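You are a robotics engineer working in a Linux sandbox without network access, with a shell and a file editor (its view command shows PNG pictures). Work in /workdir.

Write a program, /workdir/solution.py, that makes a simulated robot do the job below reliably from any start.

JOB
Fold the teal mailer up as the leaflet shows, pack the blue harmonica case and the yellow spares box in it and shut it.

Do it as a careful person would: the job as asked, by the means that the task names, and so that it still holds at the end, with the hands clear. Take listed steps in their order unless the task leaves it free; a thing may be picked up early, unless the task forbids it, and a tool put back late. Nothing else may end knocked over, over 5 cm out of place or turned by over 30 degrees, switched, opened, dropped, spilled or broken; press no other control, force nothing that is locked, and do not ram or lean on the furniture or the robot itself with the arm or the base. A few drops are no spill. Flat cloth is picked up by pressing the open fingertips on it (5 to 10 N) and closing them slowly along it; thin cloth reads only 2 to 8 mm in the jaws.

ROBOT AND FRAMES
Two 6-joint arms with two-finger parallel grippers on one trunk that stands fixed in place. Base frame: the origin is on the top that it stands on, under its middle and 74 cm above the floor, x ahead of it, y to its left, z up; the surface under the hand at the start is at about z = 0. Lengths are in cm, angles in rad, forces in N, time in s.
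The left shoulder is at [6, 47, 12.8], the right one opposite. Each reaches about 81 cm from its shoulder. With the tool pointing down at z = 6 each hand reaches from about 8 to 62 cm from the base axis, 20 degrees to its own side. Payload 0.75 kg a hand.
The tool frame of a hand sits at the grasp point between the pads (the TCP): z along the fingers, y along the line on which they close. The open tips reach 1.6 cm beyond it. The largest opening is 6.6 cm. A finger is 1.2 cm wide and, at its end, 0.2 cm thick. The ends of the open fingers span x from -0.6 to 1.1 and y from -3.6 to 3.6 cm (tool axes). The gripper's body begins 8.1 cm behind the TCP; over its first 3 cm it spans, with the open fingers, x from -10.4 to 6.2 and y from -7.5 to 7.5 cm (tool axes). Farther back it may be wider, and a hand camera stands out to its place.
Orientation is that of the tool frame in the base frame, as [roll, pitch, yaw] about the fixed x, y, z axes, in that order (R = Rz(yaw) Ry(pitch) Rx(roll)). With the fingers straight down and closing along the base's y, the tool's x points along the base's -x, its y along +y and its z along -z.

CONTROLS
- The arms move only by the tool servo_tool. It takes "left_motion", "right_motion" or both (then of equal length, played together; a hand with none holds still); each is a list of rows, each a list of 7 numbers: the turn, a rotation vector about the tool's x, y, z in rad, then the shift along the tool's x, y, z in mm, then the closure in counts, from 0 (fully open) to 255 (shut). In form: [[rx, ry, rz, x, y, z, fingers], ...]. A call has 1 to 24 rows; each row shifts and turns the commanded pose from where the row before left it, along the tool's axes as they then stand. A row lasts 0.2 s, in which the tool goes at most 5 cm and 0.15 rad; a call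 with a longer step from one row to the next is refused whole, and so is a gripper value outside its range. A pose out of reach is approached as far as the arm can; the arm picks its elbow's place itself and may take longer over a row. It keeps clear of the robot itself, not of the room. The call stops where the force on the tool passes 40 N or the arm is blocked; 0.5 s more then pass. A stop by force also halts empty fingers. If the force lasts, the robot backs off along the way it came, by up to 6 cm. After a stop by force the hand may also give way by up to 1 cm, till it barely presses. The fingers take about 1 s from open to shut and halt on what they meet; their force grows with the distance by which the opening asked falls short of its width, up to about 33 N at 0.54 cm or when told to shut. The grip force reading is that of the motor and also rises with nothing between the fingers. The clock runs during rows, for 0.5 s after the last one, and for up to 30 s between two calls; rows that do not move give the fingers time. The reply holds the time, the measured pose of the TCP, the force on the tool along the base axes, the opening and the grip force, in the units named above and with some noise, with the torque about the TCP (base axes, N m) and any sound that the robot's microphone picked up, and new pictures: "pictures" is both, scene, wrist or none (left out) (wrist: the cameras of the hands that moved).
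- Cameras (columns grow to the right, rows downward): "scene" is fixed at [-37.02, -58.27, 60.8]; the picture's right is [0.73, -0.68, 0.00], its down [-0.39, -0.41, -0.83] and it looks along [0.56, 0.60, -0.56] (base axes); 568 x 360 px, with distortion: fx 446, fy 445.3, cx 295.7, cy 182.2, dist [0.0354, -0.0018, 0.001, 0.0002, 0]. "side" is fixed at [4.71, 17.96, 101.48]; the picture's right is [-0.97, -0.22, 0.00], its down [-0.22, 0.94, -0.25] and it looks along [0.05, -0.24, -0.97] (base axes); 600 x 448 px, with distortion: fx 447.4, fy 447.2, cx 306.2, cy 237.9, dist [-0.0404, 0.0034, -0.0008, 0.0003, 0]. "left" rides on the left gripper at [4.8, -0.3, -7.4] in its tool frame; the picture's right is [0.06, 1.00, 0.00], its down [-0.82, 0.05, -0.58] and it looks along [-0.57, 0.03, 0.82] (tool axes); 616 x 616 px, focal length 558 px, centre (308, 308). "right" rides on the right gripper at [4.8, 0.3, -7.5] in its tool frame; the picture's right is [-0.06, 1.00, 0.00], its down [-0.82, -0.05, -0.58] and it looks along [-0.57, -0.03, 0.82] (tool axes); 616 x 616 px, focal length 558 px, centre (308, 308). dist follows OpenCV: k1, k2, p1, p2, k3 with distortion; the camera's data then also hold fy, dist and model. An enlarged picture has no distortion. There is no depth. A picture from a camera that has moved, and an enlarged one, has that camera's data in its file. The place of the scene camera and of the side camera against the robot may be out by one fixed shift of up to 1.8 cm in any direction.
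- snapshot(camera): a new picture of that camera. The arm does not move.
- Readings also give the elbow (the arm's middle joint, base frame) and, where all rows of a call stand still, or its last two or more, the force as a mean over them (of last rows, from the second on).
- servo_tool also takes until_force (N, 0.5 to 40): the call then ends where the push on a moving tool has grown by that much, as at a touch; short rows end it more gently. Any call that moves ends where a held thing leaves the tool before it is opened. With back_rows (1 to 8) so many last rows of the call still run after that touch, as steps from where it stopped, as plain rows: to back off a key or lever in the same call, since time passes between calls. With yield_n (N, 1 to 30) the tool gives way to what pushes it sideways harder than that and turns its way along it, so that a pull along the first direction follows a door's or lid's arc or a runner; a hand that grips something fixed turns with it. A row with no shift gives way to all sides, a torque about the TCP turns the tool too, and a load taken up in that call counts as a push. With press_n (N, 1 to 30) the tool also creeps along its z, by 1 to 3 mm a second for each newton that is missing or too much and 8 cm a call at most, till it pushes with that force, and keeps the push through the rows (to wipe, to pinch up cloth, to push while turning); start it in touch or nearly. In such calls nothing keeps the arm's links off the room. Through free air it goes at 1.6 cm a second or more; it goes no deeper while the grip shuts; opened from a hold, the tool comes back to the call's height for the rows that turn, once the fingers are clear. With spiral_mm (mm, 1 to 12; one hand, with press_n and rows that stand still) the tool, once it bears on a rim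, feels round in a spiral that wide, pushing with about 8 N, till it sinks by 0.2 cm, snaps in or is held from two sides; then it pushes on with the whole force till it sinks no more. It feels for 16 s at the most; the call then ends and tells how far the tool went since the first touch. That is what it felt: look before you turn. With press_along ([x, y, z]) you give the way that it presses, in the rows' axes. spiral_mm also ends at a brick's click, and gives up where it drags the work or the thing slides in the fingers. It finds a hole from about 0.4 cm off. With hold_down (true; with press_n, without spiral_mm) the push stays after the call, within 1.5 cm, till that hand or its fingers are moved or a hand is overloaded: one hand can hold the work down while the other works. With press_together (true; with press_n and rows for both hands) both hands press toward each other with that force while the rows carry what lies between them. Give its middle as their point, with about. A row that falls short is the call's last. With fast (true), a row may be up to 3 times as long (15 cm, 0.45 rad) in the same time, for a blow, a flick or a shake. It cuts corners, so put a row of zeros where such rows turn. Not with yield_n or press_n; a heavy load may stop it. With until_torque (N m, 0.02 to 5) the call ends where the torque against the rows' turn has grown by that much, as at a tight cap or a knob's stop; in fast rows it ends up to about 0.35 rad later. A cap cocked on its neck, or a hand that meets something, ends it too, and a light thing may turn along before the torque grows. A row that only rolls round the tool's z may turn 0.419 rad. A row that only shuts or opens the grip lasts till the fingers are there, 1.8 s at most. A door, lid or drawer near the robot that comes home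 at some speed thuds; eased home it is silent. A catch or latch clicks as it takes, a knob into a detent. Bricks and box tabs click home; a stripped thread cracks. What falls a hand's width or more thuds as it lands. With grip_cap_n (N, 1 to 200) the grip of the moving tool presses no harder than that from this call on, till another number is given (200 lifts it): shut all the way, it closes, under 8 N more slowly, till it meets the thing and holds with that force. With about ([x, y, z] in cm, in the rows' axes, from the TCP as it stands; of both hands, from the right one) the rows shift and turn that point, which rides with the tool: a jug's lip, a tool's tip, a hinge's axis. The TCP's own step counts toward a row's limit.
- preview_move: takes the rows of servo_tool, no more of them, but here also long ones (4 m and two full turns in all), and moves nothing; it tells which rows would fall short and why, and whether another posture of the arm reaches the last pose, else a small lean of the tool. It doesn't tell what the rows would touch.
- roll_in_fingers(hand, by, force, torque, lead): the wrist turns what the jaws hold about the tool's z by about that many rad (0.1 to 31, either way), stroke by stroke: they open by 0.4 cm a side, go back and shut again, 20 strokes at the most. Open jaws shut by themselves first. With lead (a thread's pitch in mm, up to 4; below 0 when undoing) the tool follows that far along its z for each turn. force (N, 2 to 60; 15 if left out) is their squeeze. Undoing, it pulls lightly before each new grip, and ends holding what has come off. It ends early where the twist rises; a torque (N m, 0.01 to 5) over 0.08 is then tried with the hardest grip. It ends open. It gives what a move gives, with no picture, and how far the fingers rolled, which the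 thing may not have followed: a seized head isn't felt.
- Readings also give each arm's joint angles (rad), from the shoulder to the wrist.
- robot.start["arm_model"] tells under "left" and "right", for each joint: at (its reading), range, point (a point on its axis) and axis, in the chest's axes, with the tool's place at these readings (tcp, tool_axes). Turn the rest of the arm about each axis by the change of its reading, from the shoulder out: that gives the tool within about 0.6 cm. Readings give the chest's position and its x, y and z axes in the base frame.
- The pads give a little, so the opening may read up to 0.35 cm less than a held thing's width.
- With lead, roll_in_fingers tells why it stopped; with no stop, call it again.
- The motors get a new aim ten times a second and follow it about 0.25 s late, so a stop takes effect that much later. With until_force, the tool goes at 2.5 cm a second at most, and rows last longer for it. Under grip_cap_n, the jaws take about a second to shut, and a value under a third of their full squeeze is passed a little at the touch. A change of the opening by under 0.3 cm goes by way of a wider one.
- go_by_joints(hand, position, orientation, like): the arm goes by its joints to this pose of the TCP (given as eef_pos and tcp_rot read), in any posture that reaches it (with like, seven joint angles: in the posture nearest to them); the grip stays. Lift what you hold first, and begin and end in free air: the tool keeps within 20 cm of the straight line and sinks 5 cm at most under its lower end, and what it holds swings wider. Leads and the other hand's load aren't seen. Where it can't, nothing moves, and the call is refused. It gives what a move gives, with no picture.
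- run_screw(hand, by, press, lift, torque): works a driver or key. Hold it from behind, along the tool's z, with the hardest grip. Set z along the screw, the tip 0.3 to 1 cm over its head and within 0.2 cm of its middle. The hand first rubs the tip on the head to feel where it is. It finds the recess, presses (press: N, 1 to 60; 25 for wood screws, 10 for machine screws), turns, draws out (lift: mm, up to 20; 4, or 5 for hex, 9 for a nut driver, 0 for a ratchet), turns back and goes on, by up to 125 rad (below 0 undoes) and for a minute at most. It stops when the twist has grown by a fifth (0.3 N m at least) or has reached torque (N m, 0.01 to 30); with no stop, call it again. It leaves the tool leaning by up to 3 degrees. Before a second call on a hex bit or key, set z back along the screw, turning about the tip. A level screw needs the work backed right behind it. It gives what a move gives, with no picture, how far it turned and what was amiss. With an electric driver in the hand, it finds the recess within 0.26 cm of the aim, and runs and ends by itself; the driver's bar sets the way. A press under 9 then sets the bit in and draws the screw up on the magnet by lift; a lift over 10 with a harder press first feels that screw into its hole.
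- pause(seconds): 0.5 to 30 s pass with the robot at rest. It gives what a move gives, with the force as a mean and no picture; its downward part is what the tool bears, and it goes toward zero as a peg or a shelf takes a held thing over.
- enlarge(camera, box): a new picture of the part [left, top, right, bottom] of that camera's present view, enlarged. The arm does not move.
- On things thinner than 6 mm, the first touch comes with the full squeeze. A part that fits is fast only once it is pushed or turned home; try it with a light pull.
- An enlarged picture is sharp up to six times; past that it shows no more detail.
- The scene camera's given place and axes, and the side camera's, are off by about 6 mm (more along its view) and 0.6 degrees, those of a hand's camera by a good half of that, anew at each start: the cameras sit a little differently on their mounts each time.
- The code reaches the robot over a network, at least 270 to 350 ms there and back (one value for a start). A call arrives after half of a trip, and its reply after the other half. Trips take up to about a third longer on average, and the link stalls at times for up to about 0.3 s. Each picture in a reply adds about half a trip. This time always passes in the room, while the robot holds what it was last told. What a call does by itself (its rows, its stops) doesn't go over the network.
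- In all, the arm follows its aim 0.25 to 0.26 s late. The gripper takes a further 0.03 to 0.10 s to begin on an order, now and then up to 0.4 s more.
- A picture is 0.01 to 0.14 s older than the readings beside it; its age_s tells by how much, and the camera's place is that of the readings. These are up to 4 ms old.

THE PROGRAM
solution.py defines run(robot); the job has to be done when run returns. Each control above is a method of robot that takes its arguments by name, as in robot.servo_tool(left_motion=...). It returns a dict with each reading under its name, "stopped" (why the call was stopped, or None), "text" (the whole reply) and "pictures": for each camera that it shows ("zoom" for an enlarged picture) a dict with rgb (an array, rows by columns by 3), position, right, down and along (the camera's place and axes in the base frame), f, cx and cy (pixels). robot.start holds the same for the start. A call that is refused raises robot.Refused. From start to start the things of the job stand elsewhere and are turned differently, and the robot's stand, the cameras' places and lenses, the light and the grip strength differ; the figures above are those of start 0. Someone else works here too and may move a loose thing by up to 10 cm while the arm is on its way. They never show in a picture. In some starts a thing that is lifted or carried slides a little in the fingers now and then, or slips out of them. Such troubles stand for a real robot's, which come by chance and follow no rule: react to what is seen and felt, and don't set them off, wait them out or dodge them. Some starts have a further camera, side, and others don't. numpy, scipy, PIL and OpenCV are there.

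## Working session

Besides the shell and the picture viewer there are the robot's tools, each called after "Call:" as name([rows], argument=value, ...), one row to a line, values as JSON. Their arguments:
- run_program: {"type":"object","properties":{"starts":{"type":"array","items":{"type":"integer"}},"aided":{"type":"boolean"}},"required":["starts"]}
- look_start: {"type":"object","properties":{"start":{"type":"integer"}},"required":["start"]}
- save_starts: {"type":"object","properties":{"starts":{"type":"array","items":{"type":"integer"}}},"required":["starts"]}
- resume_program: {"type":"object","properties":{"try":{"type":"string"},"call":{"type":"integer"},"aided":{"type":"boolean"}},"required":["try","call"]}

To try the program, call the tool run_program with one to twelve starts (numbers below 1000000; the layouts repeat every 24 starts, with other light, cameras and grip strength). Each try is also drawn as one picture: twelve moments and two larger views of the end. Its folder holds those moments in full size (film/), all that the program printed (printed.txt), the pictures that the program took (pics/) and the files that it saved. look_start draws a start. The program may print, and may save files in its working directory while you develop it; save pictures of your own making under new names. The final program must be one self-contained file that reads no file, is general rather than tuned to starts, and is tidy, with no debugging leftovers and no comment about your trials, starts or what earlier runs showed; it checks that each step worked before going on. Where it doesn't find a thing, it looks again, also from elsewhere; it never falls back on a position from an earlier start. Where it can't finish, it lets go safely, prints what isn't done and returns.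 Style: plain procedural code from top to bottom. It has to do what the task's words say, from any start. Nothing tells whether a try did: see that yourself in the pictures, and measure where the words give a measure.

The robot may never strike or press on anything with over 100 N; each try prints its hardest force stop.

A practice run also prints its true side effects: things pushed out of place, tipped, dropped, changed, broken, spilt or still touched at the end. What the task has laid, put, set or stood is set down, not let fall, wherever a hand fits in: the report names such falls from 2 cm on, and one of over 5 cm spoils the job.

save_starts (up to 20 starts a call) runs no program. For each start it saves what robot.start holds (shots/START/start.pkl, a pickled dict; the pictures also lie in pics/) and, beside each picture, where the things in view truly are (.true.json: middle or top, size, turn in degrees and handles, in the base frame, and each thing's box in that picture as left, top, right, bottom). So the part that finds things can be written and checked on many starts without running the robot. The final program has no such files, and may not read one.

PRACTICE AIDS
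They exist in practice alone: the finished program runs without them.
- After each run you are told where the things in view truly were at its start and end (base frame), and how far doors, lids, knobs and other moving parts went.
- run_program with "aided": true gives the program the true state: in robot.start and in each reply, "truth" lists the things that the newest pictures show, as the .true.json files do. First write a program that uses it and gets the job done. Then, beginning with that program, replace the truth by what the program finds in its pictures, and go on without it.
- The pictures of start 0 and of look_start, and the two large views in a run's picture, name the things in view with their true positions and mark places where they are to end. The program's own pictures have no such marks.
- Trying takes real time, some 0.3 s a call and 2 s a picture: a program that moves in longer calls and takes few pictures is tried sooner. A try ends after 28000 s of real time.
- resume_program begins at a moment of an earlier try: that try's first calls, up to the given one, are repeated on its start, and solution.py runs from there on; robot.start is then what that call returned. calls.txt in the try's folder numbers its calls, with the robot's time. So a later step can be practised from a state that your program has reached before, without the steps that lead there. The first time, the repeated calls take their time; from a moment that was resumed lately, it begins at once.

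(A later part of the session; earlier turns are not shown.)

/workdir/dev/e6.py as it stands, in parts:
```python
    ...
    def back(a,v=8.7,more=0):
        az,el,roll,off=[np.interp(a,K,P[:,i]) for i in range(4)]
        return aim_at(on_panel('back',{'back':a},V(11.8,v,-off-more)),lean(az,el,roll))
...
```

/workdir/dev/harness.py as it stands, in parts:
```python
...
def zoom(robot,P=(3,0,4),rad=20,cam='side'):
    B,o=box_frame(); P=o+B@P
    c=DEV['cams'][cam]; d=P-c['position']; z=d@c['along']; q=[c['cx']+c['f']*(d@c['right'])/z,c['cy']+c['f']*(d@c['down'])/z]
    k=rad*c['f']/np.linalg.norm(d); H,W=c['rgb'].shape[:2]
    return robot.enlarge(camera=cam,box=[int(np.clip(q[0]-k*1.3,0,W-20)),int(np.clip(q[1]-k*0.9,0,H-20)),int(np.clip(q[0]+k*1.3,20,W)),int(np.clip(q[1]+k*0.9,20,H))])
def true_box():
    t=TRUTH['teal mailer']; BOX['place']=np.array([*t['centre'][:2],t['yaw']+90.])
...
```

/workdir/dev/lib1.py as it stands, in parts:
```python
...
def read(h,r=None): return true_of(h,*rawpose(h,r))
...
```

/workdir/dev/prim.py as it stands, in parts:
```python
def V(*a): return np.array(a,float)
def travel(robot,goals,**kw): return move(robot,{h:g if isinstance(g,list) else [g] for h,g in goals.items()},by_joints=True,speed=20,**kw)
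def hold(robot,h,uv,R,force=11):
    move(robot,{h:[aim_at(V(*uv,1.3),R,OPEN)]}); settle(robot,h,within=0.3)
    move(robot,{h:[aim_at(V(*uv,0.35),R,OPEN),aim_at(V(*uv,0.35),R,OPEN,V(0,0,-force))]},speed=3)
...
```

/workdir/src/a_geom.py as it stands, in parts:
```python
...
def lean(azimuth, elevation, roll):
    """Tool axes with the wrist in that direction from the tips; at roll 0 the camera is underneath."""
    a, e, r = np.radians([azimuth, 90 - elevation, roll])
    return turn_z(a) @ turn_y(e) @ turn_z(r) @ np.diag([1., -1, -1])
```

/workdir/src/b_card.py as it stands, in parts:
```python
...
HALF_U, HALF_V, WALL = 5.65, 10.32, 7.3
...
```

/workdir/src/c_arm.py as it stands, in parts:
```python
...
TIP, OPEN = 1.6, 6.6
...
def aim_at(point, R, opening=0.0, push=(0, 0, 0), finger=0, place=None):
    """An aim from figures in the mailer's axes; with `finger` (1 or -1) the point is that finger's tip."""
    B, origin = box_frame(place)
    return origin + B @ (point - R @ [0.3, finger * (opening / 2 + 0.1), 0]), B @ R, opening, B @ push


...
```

```bash
cd /workdir && cat src/c_arm.py dev/harness.py dev/prim.py
```

```text
# ---------------------------------------------------------------- the arms

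TIP, OPEN = 1.6, 6.6
UPPER_ARM, ELBOW_KINK, FOREARM, HAND = np.hypot(30, 6), np.arctan2(6, 30), 30.0, 21.6
LOW = np.array([-3.054, -1.815, 0.035, -3.054, -1.832, -3.054])
HIGH = np.array([3.054, 1.221, 3.106, 3.054, 2.199, 3.054])
SLACK = np.array([2.5, 17, 7, 3.5, 4, 3.5]) / 1000
STIFFNESS = np.array([145, 200, 330, 100, 133, 30]) * 100.0
ARM = {hand: {} for hand in HANDS}
LAST = {}


def shoulder(hand):
    return np.array([6, 47 * SIDE[hand], 12.8])


def forward(hand, q):
    """Fingertips, tool axes, and a point on and the axis of each joint."""
    m = -SIDE[hand]
    base = turn_z(m * q[0])
    upper = base @ turn_y(q[1])
    elbow = shoulder(hand) + upper @ [6, 0, 30]
    fore = upper @ turn_y(q[2] - np.pi / 2)
    wrist = elbow + FOREARM * fore[:, 0]
    rolled = fore @ turn_x(m * q[3])
    bent = rolled @ turn_y(q[4])
    R = bent @ turn_x(m * q[5]) @ turn_y(np.pi / 2)
    points = [shoulder(hand), shoulder(hand), elbow, wrist, wrist, wrist]
    axes = [m * base[:, 2], base[:, 1], base[:, 1], m * fore[:, 0], rolled[:, 1], m * bent[:, 0]]
    return wrist + HAND * R[:, 2], R, np.array(points), np.array(axes)


def inverse(hand, tip, R, near=None):
    """Joint angles for that pose; of the two postures of the wrist the one nearer to `near`."""
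    m = -SIDE[hand]
    w = tip - HAND * R[:, 2] - shoulder(hand)
    d = min(np.linalg.norm(w), UPPER_ARM + FOREARM - 0.01)
    yaw = np.arctan2(w[1], w[0])
    rise = np.arccos((UPPER_ARM ** 2 + d * d - FOREARM ** 2) / (2 * UPPER_ARM * d))
    q1 = np.arctan2(np.hypot(w[0], w[1]), w[2]) - rise - ELBOW_KINK
    q2 = np.pi - np.arccos((UPPER_ARM ** 2 + FOREARM ** 2 - d * d) / (2 * UPPER_ARM * FOREARM)) + ELBOW_KINK
    M = (turn_z(yaw) @ turn_y(q1 + q2 - np.pi / 2)).T @ R @ turn_y(-np.pi / 2)
    both = [np.array([m * yaw, q1, q2, m * np.arctan2(s * M[1, 0], -s * M[2, 0]),
                      s * np.arccos(np.clip(M[0, 0], -1, 1)), m * np.arctan2(s * M[0, 1], s * M[0, 2])])
            for s in (1, -1)]
    return both[0] if near is None else min(both, key=lambda q: np.abs(q - near).sum())


def read_joints(hand, reply=None):
    reply = reply or LAST
    R = Rotation.from_euler('xyz', reply[hand + '_tcp_rot']).as_matrix()
    return inverse(hand, reply[hand + '_eef_pos'] + TIP * R[:, 2], R, np.delete(reply[hand + '_joint angles'], 2))


def hand_pose(hand):
    """Where the hand truly is: the readings, with the joints' zero errors taken out."""
    return forward(hand, read_joints(hand) + ARM[hand]['zero'])[:2]


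def take_over(hand, opening):
    """Go on from where the arm is read to be."""
    arm, q = ARM[hand], read_joints(hand)
    arm.update(sent=forward(hand, q)[:2], q=q + arm['zero'], aim=(*hand_pose(hand), opening, np.zeros(3)),
               lag=np.zeros(6), travel=np.zeros(6), trim=np.zeros(6))


def wake(robot):
    LAST.update(robot.start)
    for hand in HANDS:
        ARM[hand].update(zero=np.zeros(6), sag=np.zeros(6))
        take_over(hand, OPEN)


def next_row(hand, aim):
    """The row for that aim, led by as much as joint friction, sag and the wanted push will hold the arm back."""
    arm = ARM[hand]
    tip, R, opening, push = aim
    q = inverse(hand, tip, R, arm['q'])
    step = q - arm['q']
    lag = np.clip(arm['lag'] + step / 0.002, -1, 1)
    travel = np.where(np.abs(lag) < 1, 0, arm['travel'] * (lag == arm['lag']) + np.abs(step))
    trim = arm['trim'] * np.exp(-np.abs(step).max() / 0.3) * np.clip(1 - np.abs(lag - arm['lag']), 0, 1)
    _, _, points, axes = forward(hand, q)
    strain = np.sum(axes * np.cross(tip - points, push), axis=1) / STIFFNESS
    tip1, R1 = forward(hand, q - arm['zero'] + SLACK * lag + trim + arm['sag'] + strain)[:2]
    tip0, R0 = arm['sent']
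    arm.update(sent=(tip1, R1), q=q, aim=aim, lag=lag, travel=travel, trim=trim)
    shift = R0.T @ (tip1 - TIP * R1[:, 2] - tip0 + TIP * R0[:, 2])
    return [float(x) for x in (*turn_between(R0, R1), *(10 * shift), round(255 * (1 - opening / OPEN)))]


def play(robot, tracks, **options):
    """Send one aim a row for each hand. False if the robot stopped on the way."""
    LAST['heard'] = ''
    for first in range(0, max(map(len, tracks.values())), 24):
        rows = {hand + '_motion': [next_row(hand, aim) for aim in track[first:first + 24]]
                for hand, track in tracks.items()}
        LAST.update(robot.servo_tool(**rows, **options))
        LAST['heard'] += LAST['text']
        for hand in tracks:
            arm = ARM[hand]
            if LAST['stopped']:
                take_over(hand, arm['aim'][2])
            elif not arm['aim'][3].any():
                miss = arm['q'] - arm['zero'] - read_joints(hand)
                gain = np.where(arm['travel'] > 0.015, [.3, .6, .4, .2, .3, .2], 0)
                arm['sag'] = np.clip(arm['sag'] + gain * miss, -0.02, 0.02)
        if LAST['stopped']:
            return False
    return True


def between(hand, start, q0, goal, by_joints):
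    """The poses from one aim to the next, as a function of the share gone."""
    q1 = inverse(hand, *goal[:2])
    swing = turn_between(start[1], goal[1])
    return lambda t: (start[0] + t * (goal[0] - start[0]),
                      forward(hand, q0 + t * (q1 - q0))[1] if by_joints else start[1] @ turn(t * swing),
                      goal[2], start[3] + t * (goal[3] - start[3]))


def move(robot, ways, speed=15, by_joints=False, **options):
    """Take each hand through its list of aims (tips, axes, opening, push), in step with the other hand."""
    tracks = {hand: [ARM[hand]['aim']] for hand in ways}
    for k in range(max(map(len, ways.values()))):
        paths, rows = {}, 1
        for hand, way in ways.items():
            start, goal = tracks[hand][-1], way[min(k, len(way) - 1)]
            paths[hand] = between(hand, start, inverse(hand, *start[:2]), goal, by_joints)
            axes = [paths[hand](t)[1] for t in np.linspace(0, 1, 9)]
            swing = 8 * max(np.linalg.norm(turn_between(a, b)) for a, b in zip(axes, axes[1:]))
            rows = max(rows, np.linalg.norm(goal[0] - start[0]) / (0.2 * speed), swing / 0.115)
        rows = int(np.ceil(rows - 1e-6))
        for hand in ways:
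            tracks[hand] += [paths[hand](i / rows) for i in range(1, rows + 1)]
    return play(robot, {hand: track[1:] for hand, track in tracks.items()}, **options)


def settle(robot, *hands, within=0.15):
    """Work off what the arms still miss their aims by."""
    for _ in range(3):
        off = [h for h in hands if np.linalg.norm(hand_pose(h)[0] - ARM[h]['aim'][0]) > within]
        if not off:
            return
        for hand in off:
            arm = ARM[hand]
            miss = arm['q'] - arm['zero'] - read_joints(hand)
            lag = np.where(np.abs(miss) > 0.002, np.sign(miss), arm['lag'])
            arm.update(trim=np.where(np.abs(lag - arm['lag']) < 0.5, arm['trim'] + 0.9 * miss, 0), lag=lag)
        play(robot, {hand: [ARM[hand]['aim']] * 2 for hand in off})


def aim_at(point, R, opening=0.0, push=(0, 0, 0), finger=0, place=None):
    """An aim from figures in the mailer's axes; with `finger` (1 or -1) the point is that finger's tip."""
    B, origin = box_frame(place)
    return origin + B @ (point - R @ [0.3, finger * (opening / 2 + 0.1), 0]), B @ R, opening, B @ push


def shifted(hand, shift, opening=None):
    """The hand's present aim, moved along the base's axes and without any push."""
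    tip, R, now, _ = ARM[hand]['aim']
    return tip + shift, R, now if opening is None else opening, np.zeros(3)


# ---- development harness
import pickle, copy, sys, traceback, time
np.set_printoptions(precision=2, suppress=True, linewidth=200)
DQ9={'left':np.radians([0.53,0.64,-0.75,-1.99,0.57,1.57]),'right':np.radians([-0.47,0.48,-0.31,-0.33,1.38,-2.16])}
TRUTH={}; LOG=[]; DEV={}
STATE=[k for k in ('ARM','BOX','TRUTH','DEV','CAL','ROOM') if k in globals()]
TN={'back wall':'back','front wall':'front','lid':'lid','tuck flap':'tuck'}
for s_ in HANDS:
    for a_,b_ in (('back ear',)*2,('front ear',)*2,('lid wing','wing'),('outer wall','outer'),('wall top','top'),('inner wall','inner')): TN[f'{s_} {a_}']=f'{s_} {b_}'
def angles(r):
    s=''
    for t in sorted(r.get('truth',[]),key=lambda t:t['name']):
        if t['name']=='teal mailer': s+=f" box{t['centre']} yaw{t['yaw']+90:.0f}"+(f" tilt{t['tilt']}" if t['tilt'] else '')
        elif 'now' in t and abs(t['now'])>=1.5: s+=' '+''.join(w[0] for w in t['name'].split()[2:]).upper()+f"={t['now']:.0f}"
    return s
class Logged:
    def __init__(s,robot,n=0): s.r=robot; s.start=robot.start; s.Refused=robot.Refused; s.n=n
    def __getattr__(s,name):
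        f=getattr(s.r,name)
        def call(**kw):
            st=[fr for fr in traceback.extract_stack()[:-1] if fr.name not in ('play','move','<listcomp>','<dictcomp>')]
            tag='/'.join(fr.name for fr in st[-2:] if fr.name not in('run','main'))+f':{st[-1].lineno}'
            DEV['tag']=tag
            r=f(**kw); s.n+=1
            for t in r.get('truth',[]) if r.get('pictures') else []: TRUTH[t['name']]=t
            LOG.append(dict(n=s.n,tag=tag,r=r,aim={h:ARM[h]['aim'] for h in HANDS},box=copy.deepcopy(BOX)))
            line=f"{s.n} t={r.get('clock')} {tag}"
            if name=='servo_tool':
                LAST.update(r); B,c=box_frame()
                for h in HANDS:
                    if h+'_motion' in kw:
                        p,R=hand_pose(h); e=B.T@(p-ARM[h]['aim'][0]); p=B.T@(p+0.3*R[:,0]-c)
                        f1=lambda v,d:' '.join(f'{x:.{d}f}' for x in v)
                        line+=f" | {h[0]} {f1(p,1)} e {f1(e*10,0)} F {f1(r[h+'_ft_force'],0)} w {r[h+'_width']:.2f}"
                line+=' '+' '.join(l for l in r['text'].split('\n') if not l.startswith(('left_','right_','chest','clock','left joints','right joints')))
            if r.get('pictures'): line+=' '+str(kw.get('camera',''))+angles(r)
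            if not DEV.get('quiet'): print(line)
            return r
        return call
def mark(robot,name):
    LOG.append(dict(mark=name,n=robot.n,state=copy.deepcopy({k:globals()[k] for k in STATE})))
    print(f'=== mark {name} at call {robot.n}')
def zoom(robot,P=(3,0,4),rad=20,cam='side'):
    B,o=box_frame(); P=o+B@P
    c=DEV['cams'][cam]; d=P-c['position']; z=d@c['along']; q=[c['cx']+c['f']*(d@c['right'])/z,c['cy']+c['f']*(d@c['down'])/z]
    k=rad*c['f']/np.linalg.norm(d); H,W=c['rgb'].shape[:2]
    return robot.enlarge(camera=cam,box=[int(np.clip(q[0]-k*1.3,0,W-20)),int(np.clip(q[1]-k*0.9,0,H-20)),int(np.clip(q[0]+k*1.3,20,W)),int(np.clip(q[1]+k*0.9,20,H))])
def true_box():
    t=TRUTH['teal mailer']; BOX['place']=np.array([*t['centre'][:2],t['yaw']+90.])
def run(robot):
    robot=Logged(robot); stage=None
    if RESUME:
        import glob
        e=[e for e in pickle.load(open(glob.glob(f'/workdir/runs/{RESUME[0]}*/log.pkl')[0],'rb')) if e.get('mark')==RESUME[1]][-1]
        for k,v in e['state'].items(): globals()[k].update(v)
        LAST.update(robot.start); robot.n=e['n']; stage=RESUME[1]; LOG.append(e)
    else:
        DEV['cams']=robot.start['pictures']; TRUTH.update({t['name']:t for t in robot.start.get('truth',[])}); wake(robot)
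        LOG.append(dict(n=0,tag='start',r=robot.start))
    try:
        names=[f.__name__ for f in STEPS]
        for f in STEPS[names.index(stage)+1 if stage else 0:]:
            f(robot); mark(robot,f.__name__)
    except Exception: traceback.print_exc(file=sys.stdout)
    finally:
        if not DEV.get('dry'): pickle.dump(LOG,open('log.pkl','wb')); print('\n'*3000)
def V(*a): return np.array(a,float)
def travel(robot,goals,**kw): return move(robot,{h:g if isinstance(g,list) else [g] for h,g in goals.items()},by_joints=True,speed=20,**kw)
def hold(robot,h,uv,R,force=11):
    move(robot,{h:[aim_at(V(*uv,1.3),R,OPEN)]}); settle(robot,h,within=0.3)
    move(robot,{h:[aim_at(V(*uv,0.35),R,OPEN),aim_at(V(*uv,0.35),R,OPEN,V(0,0,-force))]},speed=3)
def pry(robot,h,hinge,az,r,el,roll,upto=45,cap=7):
    out=V(cosd(az),sind(az),0); up=V(0,0,1); H=V(*hinge,0.05); R=lean(az,el,roll); f=-np.sign(R[2,1])
    def P(a,dr=0,dz=0,w=OPEN,F=0,wg=OPEN):
        tip,RR,_,push=aim_at(H+(r+dr)*(out*cosd(a)+up*sind(a))+dz*up,R,wg,-F*up,f); return tip,RR,w,push
    travel(robot,{h:[P(0,0.7,3),P(0,0.7,1)]}); settle(robot,h,within=0.25)
    move(robot,{h:[P(0,0.7,0,OPEN,3)]},speed=3)
    move(robot,{h:[P(0,-0.4,0,OPEN,2)]},speed=3)
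    move(robot,{h:[P(0,-0.2,0,0,2,5.4)]*2},speed=1,grip_cap_n=cap)
    move(robot,{h:[P(a,-0.4,0,0,0,5.5) for a in range(3,upto+1,3)]},speed=3)
    zoom(robot,H+out*r,12); assert DEV.get('dry') or LAST[h+'_width']>2
    move(robot,{h:[P(upto,0.3,0,OPEN,0,5.4)]*2},speed=5,grip_cap_n=200)
    return P
```

```bash
cd /workdir && cat dev/e6.py; cat mk.sh; cat last.sh; cat dry.py
```

```text
def setup(robot):
    true_box()
    for h in HANDS: ARM[h]['zero']=DQ9[h]; take_over(h,OPEN)
    Rh=lean(-90,80,0)
    travel(robot,{'left':aim_at(V(9,17,8),lean(90,65,90),OPEN),'right':aim_at(V(0,0,8),Rh,OPEN)})
    hold(robot,'right',(0,0),Rh)
    BOX['place']=V(9,-16,0)
    move(robot,{'right':[aim_at(V(0,0,0.35),Rh,OPEN,V(0,0,-11))]},speed=5)
    move(robot,{'right':[shifted('right',V(0,0,1.5)),aim_at(V(9.5,-5,2),Rh,OPEN)]}); hold(robot,'right',(9.5,-5),Rh); zoom(robot); true_box()
def back_up(robot):
    pry(robot,'left',(9,10),90,5.2,70,90,45)
    R1=lean(90,45,90); f=-np.sign(R1[2,1])
    def ear(bw,e,phi,w=0,f=0,out=0):
        folds={'back':bw,'left back ear':e}; fl=lean(90-phi,0,90); R=panel_frames(folds)['left back ear'][0]@fl
        return aim_at(on_panel('left back ear',folds,V(9,12.8,-0.25*abs(f)))-out*R[:,2],R,w,finger=f)
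    travel(robot,{'left':[aim_at(V(9,16.3,3),R1,3.5,finger=f),aim_at(V(9,16.3,0.5),R1,3.5,finger=f)]}); settle(robot,'left')
    move(robot,{'left':[aim_at(V(9,14.2,0.5),R1,3.5,finger=f),aim_at(V(9,13.2,1.5),R1,3.5,finger=f),ear(0,50,0,3.5,f),ear(0,55,40,3.5,f)]},speed=3); zoom(robot,(9,14,1),12)
    move(robot,{'left':[ear(0,55,40,w,f) for w in (2.5,1.5,0.6)]+[ear(0,55,40)]*3},speed=3); zoom(robot,(9,14,1),12)
    move(robot,{'right':[shifted('right',V(0,0,2))]}); travel(robot,{'right':aim_at(V(12,-19,7),lean(-60,60,0))})
    move(robot,{'left':[ear(b,55-b/6.5,40) for b in range(5,66,5)]},speed=4); zoom(robot); BOX['folds']['back']=65
def ear(bw,e,phi,w=0,f=0,out=0):
    folds={'back':bw,'left back ear':e}; fl=lean(90-phi,0,90); R=panel_frames(folds)['left back ear'][0]@fl
    return aim_at(on_panel('left back ear',folds,V(9,12.8,-0.25*abs(f)))-out*R[:,2],R,w,finger=f)
def drag_out(robot):
    move(robot,{'left':[ear(b,55-b/6.5,40) for b in range(60,34,-5)]+[ear(35,50,40,2)]*2+[ear(35,45,40,2,out=5)]},speed=6); BOX['folds'].update({'back':30,'left back ear':28})
    Rh=lean(90,75,0)
    travel(robot,{'left':[aim_at(V(4,8,8),Rh,OPEN),aim_at(V(0.5,4,3),Rh,OPEN)]}); zoom(robot); true_box(); hold(robot,'left',(0.5,4),Rh)
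    BOX['place']=V(21,-17,0)
    move(robot,{'left':[aim_at(V(0.5,4,0.35),Rh,OPEN,V(5,0,-11))]},speed=5)
    move(robot,{'left':[shifted('left',V(0,0,1))]}); hold(robot,'left',(0.5,4),Rh); zoom(robot); true_box()
def pry_front(robot):
    travel(robot,{'right':[aim_at(V(-8,-12,12),lean(-90,90,0),OPEN),aim_at(V(-13,-3,8),lean(180,70,90),OPEN)]})
    pry(robot,'right',(-HALF_U,2.2),180,7.3,70,90,45); BOX['folds']['front']=25
def back_over(robot):
    Rh=lean(180,47,0)
    K=[32,45,60,75,90,110,130,167]; P=np.array([(100,31,20,1.7),(103,26,10,1.6),(90,19,0,1.0),(62,20,-10,.45),(55,23,-15,.45),(50,35,-15,.45),(54,42,-10,.45),(60,50,-10,.45)])
    def back(a,v=8.7,more=0):
        az,el,roll,off=[np.interp(a,K,P[:,i]) for i in range(4)]
        return aim_at(on_panel('back',{'back':a},V(11.8,v,-off-more)),lean(az,el,roll))
    move(robot,{'left':[shifted('left',V(0,0,3))]})
    travel(robot,{'left':[aim_at(V(2,17,7),lean(90,60,0)),back(30,17,0.3)],'right':aim_at(V(-3,4,7),Rh,OPEN)}); hold(robot,'right',(-0.5,4),Rh); zoom(robot)
    move(robot,{'left':[back(30,10,0.3),back(32),back(38),back(45)]},speed=5); zoom(robot)
    move(robot,{'left':[back(a) for a in range(50,91,5)]},speed=5); zoom(robot)
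    move(robot,{'left':[back(a) for a in range(95,121,5)]},speed=5); zoom(robot)
    move(robot,{'right':[shifted('right',V(0,0,1.5)),aim_at(V(-17,4,6),Rh,OPEN)]}); zoom(robot)
    move(robot,{'left':[back(a) for a in range(125,166,5)]},speed=5); zoom(robot)
    move(robot,{'left':[back(a) for a in range(160,119,-10)]},speed=5)
    hold(robot,'right',(-0.5,4),Rh)
    move(robot,{'left':[back(a) for a in range(110,69,-10)]+[back(70,18)]},speed=8); zoom(robot); true_box(); BOX['folds']['back']=85
STEPS=[setup,back_up,drag_out,pry_front,back_over]
#!/bin/bash
# usage: mk.sh experiment [run mark]
cd /workdir; (cat src/*.py dev/harness.py dev/prim.py dev/$1.py; if [ -n "$2" ]; then echo "RESUME=('$2','$3')"; else echo "RESUME=None"; fi) > solution.py
[ -n "$2" ] && grep -H "mark $3 " runs/$2*/printed.txt; python3 -c "compile(open('solution.py').read(),'s','exec')"
#!/bin/bash
# usage: last.sh cols width cut -> prints the last run's log and makes v/a.png of its pictures
d=${D:-$(ls -d /workdir/runs/* | tail -1)}; echo $d
grep -v '^$' $d/printed.txt | grep -v "/settle:" | cut -c1-${3:-210}
cd $d/pics; F=$(ls *.png | grep -v '^000' ); [ -n "$F" ] && python3 /workdir/mont.py /workdir/v/a.png ${1:-4} ${2:-350} $F
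"""dry run of solution.py with an ideal robot: reach and clearances for each call"""
import sys,pickle,json,glob,numpy as np
from scipy.spatial import cKDTree
G={}; exec(open('/workdir/solution.py').read(),G); globals().update({k:v for k,v in G.items() if not k.startswith('__')})
def grid(x,y,s,d=1.1):
    ax=[np.linspace(a,b,max(2,int((b-a)/d)+1)) for a,b in (x,y,s)]
    P=np.stack(np.meshgrid(*ax,indexing='ij'),-1); m=np.ones(P.shape[:3],bool); m[1:-1,1:-1,1:-1]=False
    return P[m]*[1,1,-1]
PARTS={'rail':grid((-2.3,2.3),(-7.5,7.5),(9.2,11.3)),'cam':grid((4.1,6.2),(-1.5,1.5),(8.7,10.5)),'block':np.vstack([grid((-11.7,-6.5),(-2.2,2.2),(11.2,15.3)),grid((-6.5,-2),(-2.2,2.2),(11.5,13))]),'body':grid((-4,2.5),(-3.5,3.5),(11.3,23),1.6)}
def cloud(h,q,w):
    tip,R,pts,_=forward(h,q)
    out={k:tip+v@R.T for k,v in PARTS.items()}
    F=[]
    for s in (3,4,5,6,7,8):
        x0,x1=np.interp(s,[0,6.7,9],[-.2,-2.6,-2.3]),np.interp(s,[0,6.7,9],[.85,2.8,2.3]); y=np.interp(s,[0,4,5.5,7],[.15,1.85,2.4,2.6])
        F+=[[x,g*(w/2+yy),-s] for g in (1,-1) for x in (x0,0,x1) for yy in (0.1*s,y)]
    out['finger']=tip+np.array(F)@R.T
    d=unit(pts[3]-pts[2]); a=unit(np.cross(d,[0.01,0,1])); b=np.cross(d,a)
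    out['fore']=np.array([pts[2]+d*t+3.3*(a*np.cos(k)+b*np.sin(k)) for t in np.arange(0,31,2.) for k in np.arange(0,6.2,.785)])
    return out
def panel_gap(P):
    B,o=box_frame(); P=(P-o)@B; best=(9,'')
    for n,(R,t) in panel_frames(BOX['folds']).items():
        L=(P-t)@R; poly=np.array(PANELS[n][3],np.float32); lo,hi=poly.min(0)-2,poly.max(0)+2
        for p in L[(np.abs(L[:,2])<2)&(L[:,:2]>lo).all(1)&(L[:,:2]<hi).all(1)]:
            d=np.hypot(max(0,-cv2.pointPolygonTest(poly,(float(p[0]),float(p[1])),True)),p[2])
            best=min(best,(d,n))
    return best
class Dry:
    class Refused(Exception): pass
    def __init__(s,n):
        s.start=pickle.load(open(f'/workdir/shots/{n}/start.pkl','rb')); s.t=0
        s.start['truth']=[t for f in glob.glob(f'/workdir/shots/{n}/pics/*.true.json') for t in (lambda d:d if isinstance(d,list) else d.get('things',d.get('truth')))(json.load(open(f)))]
    def reply(s):
        r=dict(clock=round(s.t,1),stopped=None,text='',pictures={})
        for h in HANDS:
            q=ARM[h]['q']-ARM[h]['zero']; p,R=forward(h,q)[:2]
            r.update({h+'_eef_pos':p-TIP*R[:,2],h+'_tcp_rot':Rotation.from_matrix(R).as_euler('xyz'),h+'_joint angles':np.insert(q,2,0),h+'_ft_force':[0,0,0],h+'_width':ARM[h]['aim'][2],h+'_grip_force':0})
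        return r
    def servo_tool(s,**kw):
        n=max(len(v) for v in ROWS.values()); s.t+=0.2*n+0.9; W={}
        def low(k,v,lim,what=''):
            if v<lim and (k not in W or v<W[k][0]): W[k]=(v,f'{what}@{i+1}/{n}')
        for i in range(n):
            C={}
            for h in HANDS:
                q,aim,dq=ROWS[h][i] if ROWS[h] else (ARM[h]['q'],ARM[h]['aim'],0)
                C[h]=cloud(h,q,aim[2])
                if not ROWS[h]: continue
                r=kw[h+'_motion'][i]; low(h[0]+' ROW',0.15-np.linalg.norm(r[:3]),0)
                m=np.minimum(q-LOW,HIGH-q); low(h[0]+' limit',m.min(),0.1,f'q{m.argmin()+1}'); low(h[0]+' q5',abs(q[4]),0.25); low(h[0]+' -jump',-dq,-0.4)
                low(h[0]+' -reach',-np.linalg.norm(forward(h,q)[0]-aim[0]),-0.01)
                low(h[0]+' -elbow',-q[2],-2.55)
                for k,P in C[h].items():
                    if k!='finger': low(h[0]+' table',P[:,2].min(),1.2,k)
                    low(h[0]+' mast',(np.hypot(P[:,0],P[:,1])-np.where(P[:,2]<9,5,2.2)).min(),3,k)
                    if k!='fore': low(h[0]+' base',(np.hypot(P[:,0]-6,np.abs(P[:,1])-47)-np.where(P[:,2]<3,10.5,7)).min(),3,k)
                    Q=P[(P[:,2]<28)&(P[:,1]<18)&(P[:,1]>-44)]
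                    if len(Q): low(h[0]+' leaflet',(40+0.55*Q[:,2]-Q[:,0]).min(),1.5,k)
                    Q=P[(P[:,1]>11)&(P[:,0]<30)]
                    if len(Q) and k!='finger': low(h[0]+' goods',Q[:,2].min()-3.2,1.2,k)
                    d,nm=panel_gap(P)
                    if k!='finger': low(h[0]+' card',d,0.9,k+'-'+nm)
            T=cKDTree(np.vstack(list(C['right'].values())))
            for k,P in C['left'].items(): low('arms',T.query(P)[0].min(),3,k)
        print(f"t={s.t:.0f} {DEV['tag']} "+' '.join(f"{h[0]}q{np.degrees(ARM[h]['q']).round().astype(int)}".replace('  ',' ').replace('  ',' ') for h in HANDS if ROWS[h] and VERB),'; '.join(f'{k} {v:.2f} {w}' for k,(v,w) in W.items())) if W or VERB else 0
        for h in HANDS: ROWS[h].clear()
        return s.reply()
    def __getattr__(s,name): return lambda **kw:s.reply()
ROWS={h:[] for h in HANDS}; VERB='-v' in sys.argv
def nr(h,aim,f=G['next_row']):
    q0=ARM[h]['q']; r=f(h,aim); ROWS[h].append((ARM[h]['q'],aim,np.abs(ARM[h]['q']-q0).max())); return r
G['next_row']=nr; G['RESUME']=None; DEV.update(dry=True,quiet=True)
tb=G['true_box']; G['true_box']=lambda:tb() if not BOX['place'].any() else None
if __name__=='__main__': run(Dry(int(sys.argv[1])))
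def clear(h,a,fingers=False):
    q=inverse(h,*a[:2]); C=cloud(h,q,a[2]); P=np.vstack([v for k,v in C.items() if k!='finger']); T=np.vstack([v for k,v in C.items() if k not in('finger','fore')])
    Q=P[(P[:,1]>11)&(P[:,0]<30)]; L=P[(P[:,2]<28)&(P[:,1]<18)&(P[:,1]>-44)]
    return dict(table=P[:,2].min(),goods=Q[:,2].min()-3.2 if len(Q) else 9,mast=(np.hypot(P[:,0],P[:,1])-np.where(P[:,2]<9,5,2.2)).min()-1.5,
      base=(np.hypot(T[:,0]-6,np.abs(T[:,1])-47)-np.where(T[:,2]<3,10.5,7)).min()-1.5,leaf=(40+0.55*L[:,2]-L[:,0]).min() if len(L) else 9,card=panel_gap(T)[0],
      q5=(abs(q[4])-0.1)*10,lim=np.minimum(q-LOW,HIGH-q).min()*10,elbow=(2.8-q[2])*10,reach=9-100*np.linalg.norm(forward(h,q)[0]-a[0]))
def worst(*ds): return min((round(float(v),1),k) for d in ds for k,v in d.items())
```

View /workdir/start0/pics/000_side.png

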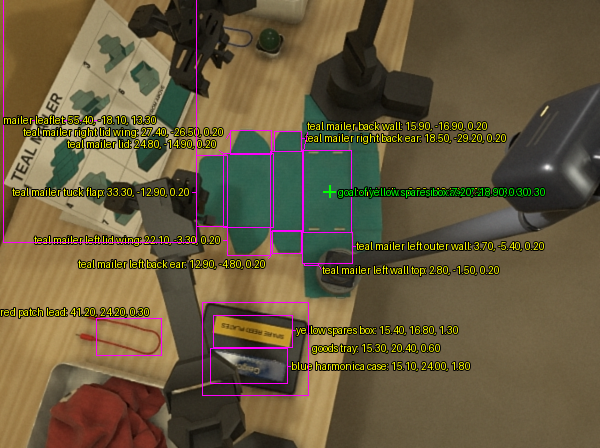

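```bash
cd /workdir && python3 dry.py 9 2>&1 | grep -v '^$' | cut -c1-250; ls runs
```

```text
=== mark setup at call 8
t=23 back_up/pry:369  arms 2.33 rail@15/15
t=24 back_up/pry:371  arms 2.96 rail@1/2
t=31 back_up:389  l q5 0.24 @6/17
t=41 back_up:392  l mast 2.43 cam@13/13
=== mark back_up at call 24
t=44 drag_out:397  l card 0.09 rail-left wing@6/13
t=50 drag_out/hold:360  l mast 2.94 rail@2/3
=== mark drag_out at call 34
t=63 pry/travel:357  arms 0.26 rail@3/3; r mast 2.09 block@2/3
t=64 pry_front/pry:366  r mast 2.09 block@1/2; arms 0.33 rail@1/2
t=65 pry_front/pry:367  r mast 2.52 block@1/2; arms 0.32 rail@1/2
t=67 pry_front/pry:368  r mast 2.35 block@4/5; arms 0.40 rail@2/5
t=71 pry_front/pry:369  r mast 2.55 block@1/15; arms 0.47 rail@1/15
t=72 pry_front/pry:371  arms 0.36 rail@1/2
=== mark pry_front at call 42
t=73 back_over:412  arms 0.56 rail@1/1
t=79 back_over/travel:357  arms 0.69 rail@1/24; l goods -1.05 cam@24/24; l table 0.78 cam@24/24
t=82 back_over/hold:360  r card 0.15 cam-front@2/3
t=85 back_over:414  l table 0.78 cam@3/11
t=89 back_over:415  l card 0.15 rail-left wing@10/15
t=93 back_over:417  r mast 2.10 finger@6/7
t=101 back_over/hold:359  r mast 2.10 finger@1/6
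t=102 back_over/hold:360  r card 0.15 cam-front@2/3
t=106 back_over:421  l card 0.15 rail-left wing@8/14
=== mark back_over at call 62
003_start22
004_start2
005_start9
006_start9
007_start9
008_start5
008_start9
009_start9
010_start9
011_start9
012_start9
013_start9
014_start9
015_start9
016_start9
```

```bash
cd /workdir && for r in runs/00[5-9]_start9 runs/01*; do echo $r; grep -o 't=[0-9.]* \|[A-Z]\{1,4\}=-\?[0-9]*' $r/printed.txt | tr '\n' ' ' | sed 's/t=[0-9.]*  \(t=[0-9.]*  \)*\(t=\)/\2/g' | cut -c1-700; echo; done
```

```text
runs/005_start9
t=3.1  F= F= BW=-0 LBE=0 LFE=-0 LIW=0 LLW=0 LOW=-0 LWT=0 L=-0 RLW=0 TF=-0 t=5.9  F= BW=-0 LBE=0 LFE=-0 LIW=0 LLW=0 LOW=-0 LWT=0 L=-0 RLW=0 TF=-0 BW=-0 LBE=0 LFE=-0 LIW=0 LLW=0 LOW=-0 LWT=0 L=-0 RLW=0 TF=-0 t=10.2  F= BW=-0 LBE=0 LFE=-0 LIW=0 LLW=0 LOW=-0 LWT=0 L=-0 RLW=0 TF=-0 BW=-0 LBE=0 LFE=-0 LIW=0 LLW=0 LOW=-0 LWT=0 L=-0 RLW=0 TF=-0 t=13.6  F= t=16.9  F= t=18.4  F= t=20.1  F= t=21.6  F= t=23.4  F= t=24.9  F= t=26.9  F= t=28.4  F= t=31.5  F= t=33.0  F= t=34.4  F= t=35.9  F= t=40.6  F= t=42.1  F= t=43.7  F= t=45.1  F= t=46.4  F= t=47.8  F= t=50.1  F= t=51.6  F= t=52.9  F= t=54.4  F= t=56.8  F= t=58.3  F= t=61.5  F= t=64.7  F= t=66.2  F= t=67.7  F= t=69.2  F= t=71.0  F= t=72.4  F= t=74.5  F

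runs/006_start9
t=5.1  F= F= BW=-0 LBE=0 LIW=0 LLW=0 LOW=-0 LWT=0 L=-0 RBE=0 RLW=0 TF=-0 t=8.4  F= t=10.3  F= t=14.3  F= BW=-0 LBE=0 LIW=0 LLW=0 LOW=-0 LWT=0 L=-0 RBE=0 RLW=0 TF=-0 t=17.1  F= BW=-0 LBE=0 LIW=0 LLW=0 LOW=-0 LWT=0 L=-0 RBE=0 RLW=0 ROW=-0 t=21.2  F= BW=-0 LBE=0 LIW=0 LLW=0 LOW=-0 LWT=0 L=-0 RBE=0 RLW=0 ROW=-0 BW=-0 LBE=0 LIW=0 LLW=0 LOW=-0 LWT=0 L=-0 RBE=0 RLW=0 ROW=-0 

runs/007_start9
t=3.5  F= F= t=6.2  F= F= t=7.4  F= F= t=8.5  F= F= t=9.6  F= F= t=10.6  F= F= t=11.7  F= BW=-0 LBE=0 LIW=-0 LLW=0 LOW=0 LWT=0 L=0 RBE=0 RLW=0 ROW=0 RWT=0 TF=0 t=13.9  F= t=15.1  F= t=16.4  F= BW=-0 LBE=0 LIW=-0 LLW=0 LOW=-0 LWT=0 L=0 RBE=0 RLW=0 ROW=0 RWT=-0 TF=0 t=18.4  F= BW=-0 LBE=0 LIW=-0 LLW=0 LOW=-0 LWT=-0 L=0 RBE=0 RLW=0 ROW=0 RWT=-0 TF=0 BW=-0 LBE=0 LIW=-0 LLW=0 LOW=-0 LWT=-0 L=0 RBE=0 RLW=0 ROW=0 RWT=-0 TF=0 t=21.3  F= BW=-0 LBE=0 LIW=-0 LLW=0 LOW=-0 LWT=0 L=0 RBE=0 RLW=0 ROW=0 RWT=-0 TF=0 t=23.9  F= BW=-0 LBE=0 LIW=0 LLW=0 LOW=-0 LWT=0 L=0 RBE=0 RLW=0 ROW=0 RWT=-0 TF=0 t=26.2  F= BW=-0 LBE=0 LIW=0 LLW=0 LOW=-0 LWT=0 L=0 RBE=0 RLW=0 ROW=0 RWT=-0 TF=0 t=29.8  F= BW=-0 LBE=0 LLW=0 LO

runs/008_start9
t=2.1  F= F= t=3.8  F= F= t=4.8  F= F= t=5.9  F= F= t=7.0  F= F= t=8.1  F= F= t=9.2  F= F= t=10.2  F= F= t=11.3  F= F= t=12.4  F= F= t=13.5  F= F= t=14.6  F= F= t=15.6  F= F= t=16.7  F= F= t=17.7  F= F= t=18.8  F= F= t=19.8  F= F= t=20.9  F= F= t=21.9  F= F= t=22.9  F= F= t=24.0  F= F= t=25.1  F= F= t=26.1  F= F= t=27.2  F= F= t=28.2  F= F= t=29.2  F= F= t=32.1  F= F= t=33.8  F= F= t=36.6  F= F= t=38.3  F= F= t=41.2  F= F= t=42.9  F= F= t=45.8  F= F= t=47.4  F= F= t=50.3  F= F= t=51.9  F= F= t=54.9  F= F= t=56.6  F= F= t=59.4  F= F= t=62.3  F= F= t=64.5  F= F= t=66.2  F= F= t=67.2  F= F= t=68.3  F= F= t=69.6  F= F= t=70.7  F= F= t=71.8  F= F= t=72.9  F= F= t=74.0  F= F=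 t=75.1  F= F= t=76.1 

runs/009_start9
t=3.7  F= F= t=6.7  F= F= t=8.0  F= F= t=9.3  F= t=10.5  F= t=11.8  F= F= t=13.1  F= F= t=14.2  F= F= t=15.6  F= t=16.7  F= t=17.7  F= t=18.9  F= BW=-0 LBE=0 LIW=-0 LLW=-0 LOW=-0 LWT=-0 L=0 RBE=0 RLW=0 ROW=0 RWT=-0 TF=-0 t=20.7  F= BW=-0 LBE=0 LIW=-0 LLW=0 LOW=-0 LWT=-0 L=0 RBE=0 RLW=0 ROW=0 RWT=-0 TF=-0 t=22.6  F= BW=-0 LBE=0 LIW=-0 LLW=2 LOW=-0 LWT=-0 L=0 RBE=0 RLW=0 ROW=0 RWT=-0 TF=-0 t=24.5  F= BW=-0 LBE=0 LIW=-0 LLW=6 LOW=-0 LWT=-0 L=0 RBE=0 RLW=0 ROW=0 RWT=-0 TF=-0 t=26.5  F= BW=-0 LBE=0 LIW=-0 LLW=9 LOW=-0 LWT=-0 L=0 RBE=0 RLW=0 ROW=0 RWT=-0 TF=0 t=28.8  F= BW=-0 LBE=0 LIW=-0 LLW=18 LOW=-0 LWT=-0 L=0 RBE=0 RLW=0 ROW=0 RWT=-0 TF=0 t=31.1  F= BW=-0 LBE=0 LIW=-0 LLW=2 LOW=-0 LWT=-0 L=0 R

runs/010_start9
t=7.2  F= F= t=8.8  F= F= t=10.1  F= F= t=11.4  F= t=12.7  F= F= t=14.0  F= t=15.9  F= BW=0 FW=0 LBE=0 LFE=0 LLW=9 LOW=0 L=-0 RBE=0 RFE=0 ROW=0 RWT=-0 TF=-0 t=18.2  F= BW=0 FW=0 LBE=0 LFE=0 LLW=22 LOW=0 L=-0 RBE=0 RFE=0 ROW=0 RWT=-0 TF=0 t=20.6  F= BW=0 FW=0 LBE=0 LFE=0 LLW=38 LOW=0 L=-0 RBE=0 RFE=0 ROW=0 RWT=-0 TF=0 t=23.3  F= BW=0 FW=0 LBE=0 LFE=0 LLW=15 LOW=0 L=-0 RBE=0 RFE=0 RIW=-0 ROW=0 RWT=-0 t=27.3  F= BW=3 FW=0 LBE=0 LFE=0 LLW=74 LOW=0 L=0 RBE=0 RFE=0 ROW=0 RWT=-0 TF=0 t=29.5  F= BW=5 FW=0 LBE=0 LFE=0 LLW=91 LOW=0 L=4 RBE=0 RFE=0 ROW=0 RWT=-0 TF=0 t=32.4  F= BW=0 FW=0 LBE=0 LIW=-0 LLW=46 LOW=0 LWT=-0 L=-0 RBE=0 RFE=0 ROW=0 RWT=-0 t=35.0  F= BW=0 FW=0 LBE=0 LFE=0 LIW=-0 LLW=46 LOW=0 L

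runs/011_start9
t=84.9  

runs/012_start9
t=32.1  LLW=6 t=51.4  

runs/013_start9
t=72.9  

runs/014_start9
t=59.1  LIW=45 LWT=6 t=61.7  LIW=21 

runs/015_start9
t=84.9  

runs/016_start9
t=24.8  LBE=58 t=37.4  LBE=51 t=39.9  LBE=54 t=47.5  BW=56 LBE=44 t=54.0  BW=56 LBE=44 RLW=3 t=62.4  BW=32 LBE=29 LOW=2 RLW=2 t=68.0  BW=34 LBE=28 LFE=2 LOW=2 L=2 RLW=2 t=73.6  BW=51 LBE=28 LOW=2 L=4 RLW=4 t=77.8  BW=30 LBE=28 t=83.4  LBE=28 LFE=4 LOW=4 L=61 TF=4 t=88.3  BW=13 LBE=28 L=29 
```

```bash
cd /workdir && grep -o 'LLW=-\?[0-9]*' runs/010*/printed.txt | tr '\n' ' '; echo; cat dev/e7.py; python3 - <<'E'
import json
d=json.load(open('/workdir/shots/9/pics/'+[f for f in __import__('os').listdir('/workdir/shots/9/pics') if 'side' in f and 'true' in f][0]))
L=d if isinstance(d,list) else d.get('things',d.get('truth'))
for t in L[:5]: print(t)
E
```

```text
LLW=9 LLW=22 LLW=38 LLW=15 LLW=74 LLW=91 LLW=46 LLW=46 LLW=46 LLW=45 LLW=45 LLW=45 
def V(*a): return np.array(a,float)
def travel(robot,goals,**kw): return move(robot,{h:g if isinstance(g,list) else [g] for h,g in goals.items()},by_joints=True,speed=20,**kw)
def hold(robot,h,uv,R,force=11):
    move(robot,{h:[aim_at(V(*uv,1.3),R,OPEN)]}); settle(robot,h,within=0.3)
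    move(robot,{h:[aim_at(V(*uv,0.35),R,OPEN),aim_at(V(*uv,0.35),R,OPEN,V(0,0,-force))]},speed=3)
def pry(robot,h,hinge,az,r,el,roll,upto=45,cap=4):
    out=V(cosd(az),sind(az),0); up=V(0,0,1); H=V(*hinge,0.05); R=lean(az,el,roll); f=-np.sign(R[2,1])
    def P(a,dr=0,dz=0,w=OPEN,F=0,wg=4.6):
        tip,RR,_,push=aim_at(H+(r+dr)*(out*cosd(a)+up*sind(a))+dz*up,R,wg,-F*up,f); return tip,RR,w,push
    travel(robot,{h:[P(0,0.7,3,wg=OPEN),P(0,0.7,1,wg=OPEN)]}); settle(robot,h,within=0.2)
    move(robot,{h:[P(0,0.7,0,OPEN,3,OPEN)]},speed=3)
    move(robot,{h:[P(0,-0.4,0,OPEN,2,OPEN)]},speed=3)
    move(robot,{h:[P(0,-0.3,0,0,2,5.8)]},speed=1,grip_cap_n=cap)
    for a0,a1 in ((2,6),(9,15),(18,upto)): move(robot,{h:[P(a,0,0,0,0,5.4) for a in range(a0,a1+1,2 if a0==2 else 3)]},speed=3)
    zoom(robot,H+out*r,12)
    move(robot,{h:[P(upto,0,0,OPEN,0,5.4)]+[P(upto,1,0,OPEN,0,5.4)]},speed=5,grip_cap_n=200)
def setup(robot):
    true_box()
    for h in HANDS: ARM[h]['zero']=DQ9[h]; take_over(h,OPEN)
    Rh=lean(-90,80,0)
    travel(robot,{'left':aim_at(V(9,17,8),lean(90,65,90)),'right':aim_at(V(9,-5,8),Rh,OPEN)})
    hold(robot,'right',(9,-5),Rh)
def tests(robot):
    pry(robot,'left',(9,10),90,5.2,65,90,45,4)
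    pry(robot,'left',(19.4,9.2),90,6.35,80,90,45,3)
    pry(robot,'left',(0,18.3),90,7.1,75,90,45,6)
    zoom(robot,(5,10,0))
STEPS=[setup,tests]
{'name': 'teal mailer', 'centre': [12.3, -14.1, 0.2], 'size': [20.6, 11.3, 0.3], 'yaw': -93.0, 'tilt': 0, 'foot_top_z': [0.0, 0.3], 'box': [286, 283, 395, 406]}
{'name': 'blue harmonica case', 'centre': [12.8, 26.3, 1.8], 'size': [17.0, 4.0, 2.8], 'yaw': -109.0, 'tilt': 0, 'foot_top_z': [0.4, 3.2], 'box': [212, 148, 248, 224]}
{'name': 'teal mailer inside', 'top': [12.7, -14.2, 0.3], 'size': [16.2, 8.6], 'yaw': -93.0}
{'name': 'yellow spares box', 'centre': [6.0, 28.7, 1.3], 'size': [16.8, 3.8, 1.8], 'yaw': -109.0, 'tilt': 0, 'foot_top_z': [0.4, 2.2], 'box': [181, 158, 215, 233]}
{'name': 'teal mailer left lid wing', 'centre': [31.2, -3.1, 0.2], 'handles': [[32.4, -0.3, 0.2]], 'moves': 'turns', 'axis': [1.0, -0.05, 0.0], 'pivot': [31.0, -5.8, 0.2], 'now': 0.0, 'shut_open': [90.0, 0.0], 'box': [364, 226, 407, 268]}
```

```bash
cd /workdir && python3 - <<'E'
s=open('dev/e6.py').read()
s=s.replace("""    Rh=lean(90,75,0)
    travel(robot,{'left':[aim_at(V(4,8,8),Rh,OPEN),aim_at(V(0.5,4,3),Rh,OPEN)]}); zoom(robot); true_box(); hold(robot,'left',(0.5,4),Rh)""","""    Rh=lean(90,55,0)
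    travel(robot,{'left':[aim_at(V(4,8,8),Rh,OPEN),aim_at(V(0.5,1,3),Rh,OPEN)]}); zoom(robot); true_box(); hold(robot,'left',(0.5,1),Rh)""")
s=s.replace("aim_at(V(0.5,4,0.35),Rh,OPEN,V(5,0,-11))","aim_at(V(0.5,1,0.35),Rh,OPEN,V(5,0,-11))").replace("hold(robot,'left',(0.5,4),Rh)","hold(robot,'left',(0.5,1),Rh)")
s=s.replace("aim_at(V(-13,-3,8),lean(180,70,90),OPEN)","aim_at(V(-13,-3,8),lean(180,70,-90),OPEN)").replace("(-HALF_U,2.2),180,7.3,70,90,45","(-HALF_U,-2.4),180,7.3,70,-90,45")
s=s.replace("Rh=lean(180,47,0)","Rh=lean(180,55,0)").replace("[aim_at(V(2,17,7),lean(90,60,0)),back(30,17,0.3)]","[aim_at(V(2,15,7),lean(90,60,0)),aim_at(V(11.7,17,7),lean(100,45,20)),aim_at(V(11.7,16.5,1.5),lean(100,45,20))]")
open('dev/e6.py','w').write(s)
E
./mk.sh e6 016 back_up; python3 dry.py 9 -v 2>&1 | grep -v '^$' | cut -c1-250 | tail -32
```

```text
runs/016_start9/printed.txt:=== mark back_up at call 28
t=49 drag_out/hold:359 lq[86 38 79 5 28 -8] 
t=51 drag_out/hold:360 lq[86 39 79 5 27 -8] l mast 2.17 rail@2/3
t=54 drag_out:401 lq[ 73 45 68 17 35 -28] l mast 2.55 rail@1/13
t=55 drag_out:402 lq[ 73 44 67 17 36 -28] 
t=56 drag_out/hold:359 lq[ 73 44 67 17 36 -28] 
t=58 drag_out/hold:360 lq[ 73 45 68 17 35 -28] 
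=== mark drag_out at call 34
t=63 pry_front/travel:357 rq[ 89 -18 132 -11 70 -92] 
t=67 pry_front/travel:357 rq[ 101 -9 129 -22 66 -159] 
t=68 pry/travel:357 rq[ 96 -1 134 -25 52 -157] 
t=70 pry_front/pry:366 rq[ 96 0 135 -26 50 -156] 
t=71 pry_front/pry:367 rq[ 94 0 135 -27 49 -158] arms 2.92 finger@2/2
t=73 pry_front/pry:368 rq[ 95 1 135 -27 50 -156] 
t=77 pry_front/pry:369 rq[ 91 -6 131 -24 58 -166] arms 2.28 block@15/15
t=78 pry_front/pry:371 rq[ 92 -7 131 -23 59 -166] arms 2.79 block@1/2
=== mark pry_front at call 43
t=79 back_over:412 lq[ 73 43 66 16 39 -26] arms 2.81 block@1/1
t=85 back_over/travel:357 lq[ 70 28 86 18 36 -32] rq[ 91 1 123 -33 61 -7] arms 2.76 block@1/24
t=91 back_over/travel:357 lq[ 53 19 105 54 23 -51] rq[ 90 6 118 -40 62 112] arms 0.44 block@13/24
t=92 back_over/travel:357 lq[ 53 26 107 73 19 -72] rq[ 90 6 118 -40 62 112] 
t=93 back_over/hold:359 rq[ 86 14 122 -46 52 118] 
t=95 back_over/hold:360 rq[ 86 15 122 -47 51 119] 
t=98 back_over:414 lq[ 59 33 102 138 24 -138] l table 0.78 cam@7/11
t=102 back_over:415 lq[ 50 44 77 77 66 -130] l card 0.15 rail-left wing@10/15
t=104 back_over:416 lq[ 56 39 76 58 61 -113] 
t=106 back_over:417 rq[113 12 113 -34 74 128] r mast 2.37 finger@6/7
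t=109 back_over:418 lq[ 63 36 84 48 47 -97] 
t=112 back_over:419 lq[ 56 39 76 58 61 -113] 
t=114 back_over/hold:359 rq[ 86 14 122 -46 52 118] r mast 2.37 finger@1/6
t=115 back_over/hold:360 rq[ 86 15 122 -47 51 119] 
t=119 back_over:421 lq[ 42 30 108 94 60 -142] l card 0.15 rail-left wing@8/14
=== mark back_over at call 65
```

```bash
cd /workdir && python3 - <<'E'
s=open('dev/e6.py').read()
s=s.replace("lean(100,45,20))],'right':aim_at(V(-3,4,7),Rh,OPEN)});","lean(100,45,20))]}); travel(robot,{'right':aim_at(V(-3,4,7),Rh,OPEN)});")
open('dev/e6.py','w').write(s)
E
./mk.sh e6 016 back_up; python3 dry.py 9 2>&1 | grep -v '^$' | cut -c1-250 | tail -12
```

```text
runs/016_start9/printed.txt:=== mark back_up at call 28
=== mark drag_out at call 34
t=71 pry_front/pry:367  arms 2.92 finger@2/2
t=77 pry_front/pry:369  arms 2.28 block@15/15
t=78 pry_front/pry:371  arms 2.79 block@1/2
=== mark pry_front at call 43
t=79 back_over:412  arms 2.81 block@1/1
t=99 back_over:414  l table 0.78 cam@7/11
t=103 back_over:415  l card 0.15 rail-left wing@10/15
t=107 back_over:417  r mast 2.37 finger@6/7
t=115 back_over/hold:359  r mast 2.37 finger@1/6
t=120 back_over:421  l card 0.15 rail-left wing@8/14
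=== mark back_over at call 65
```

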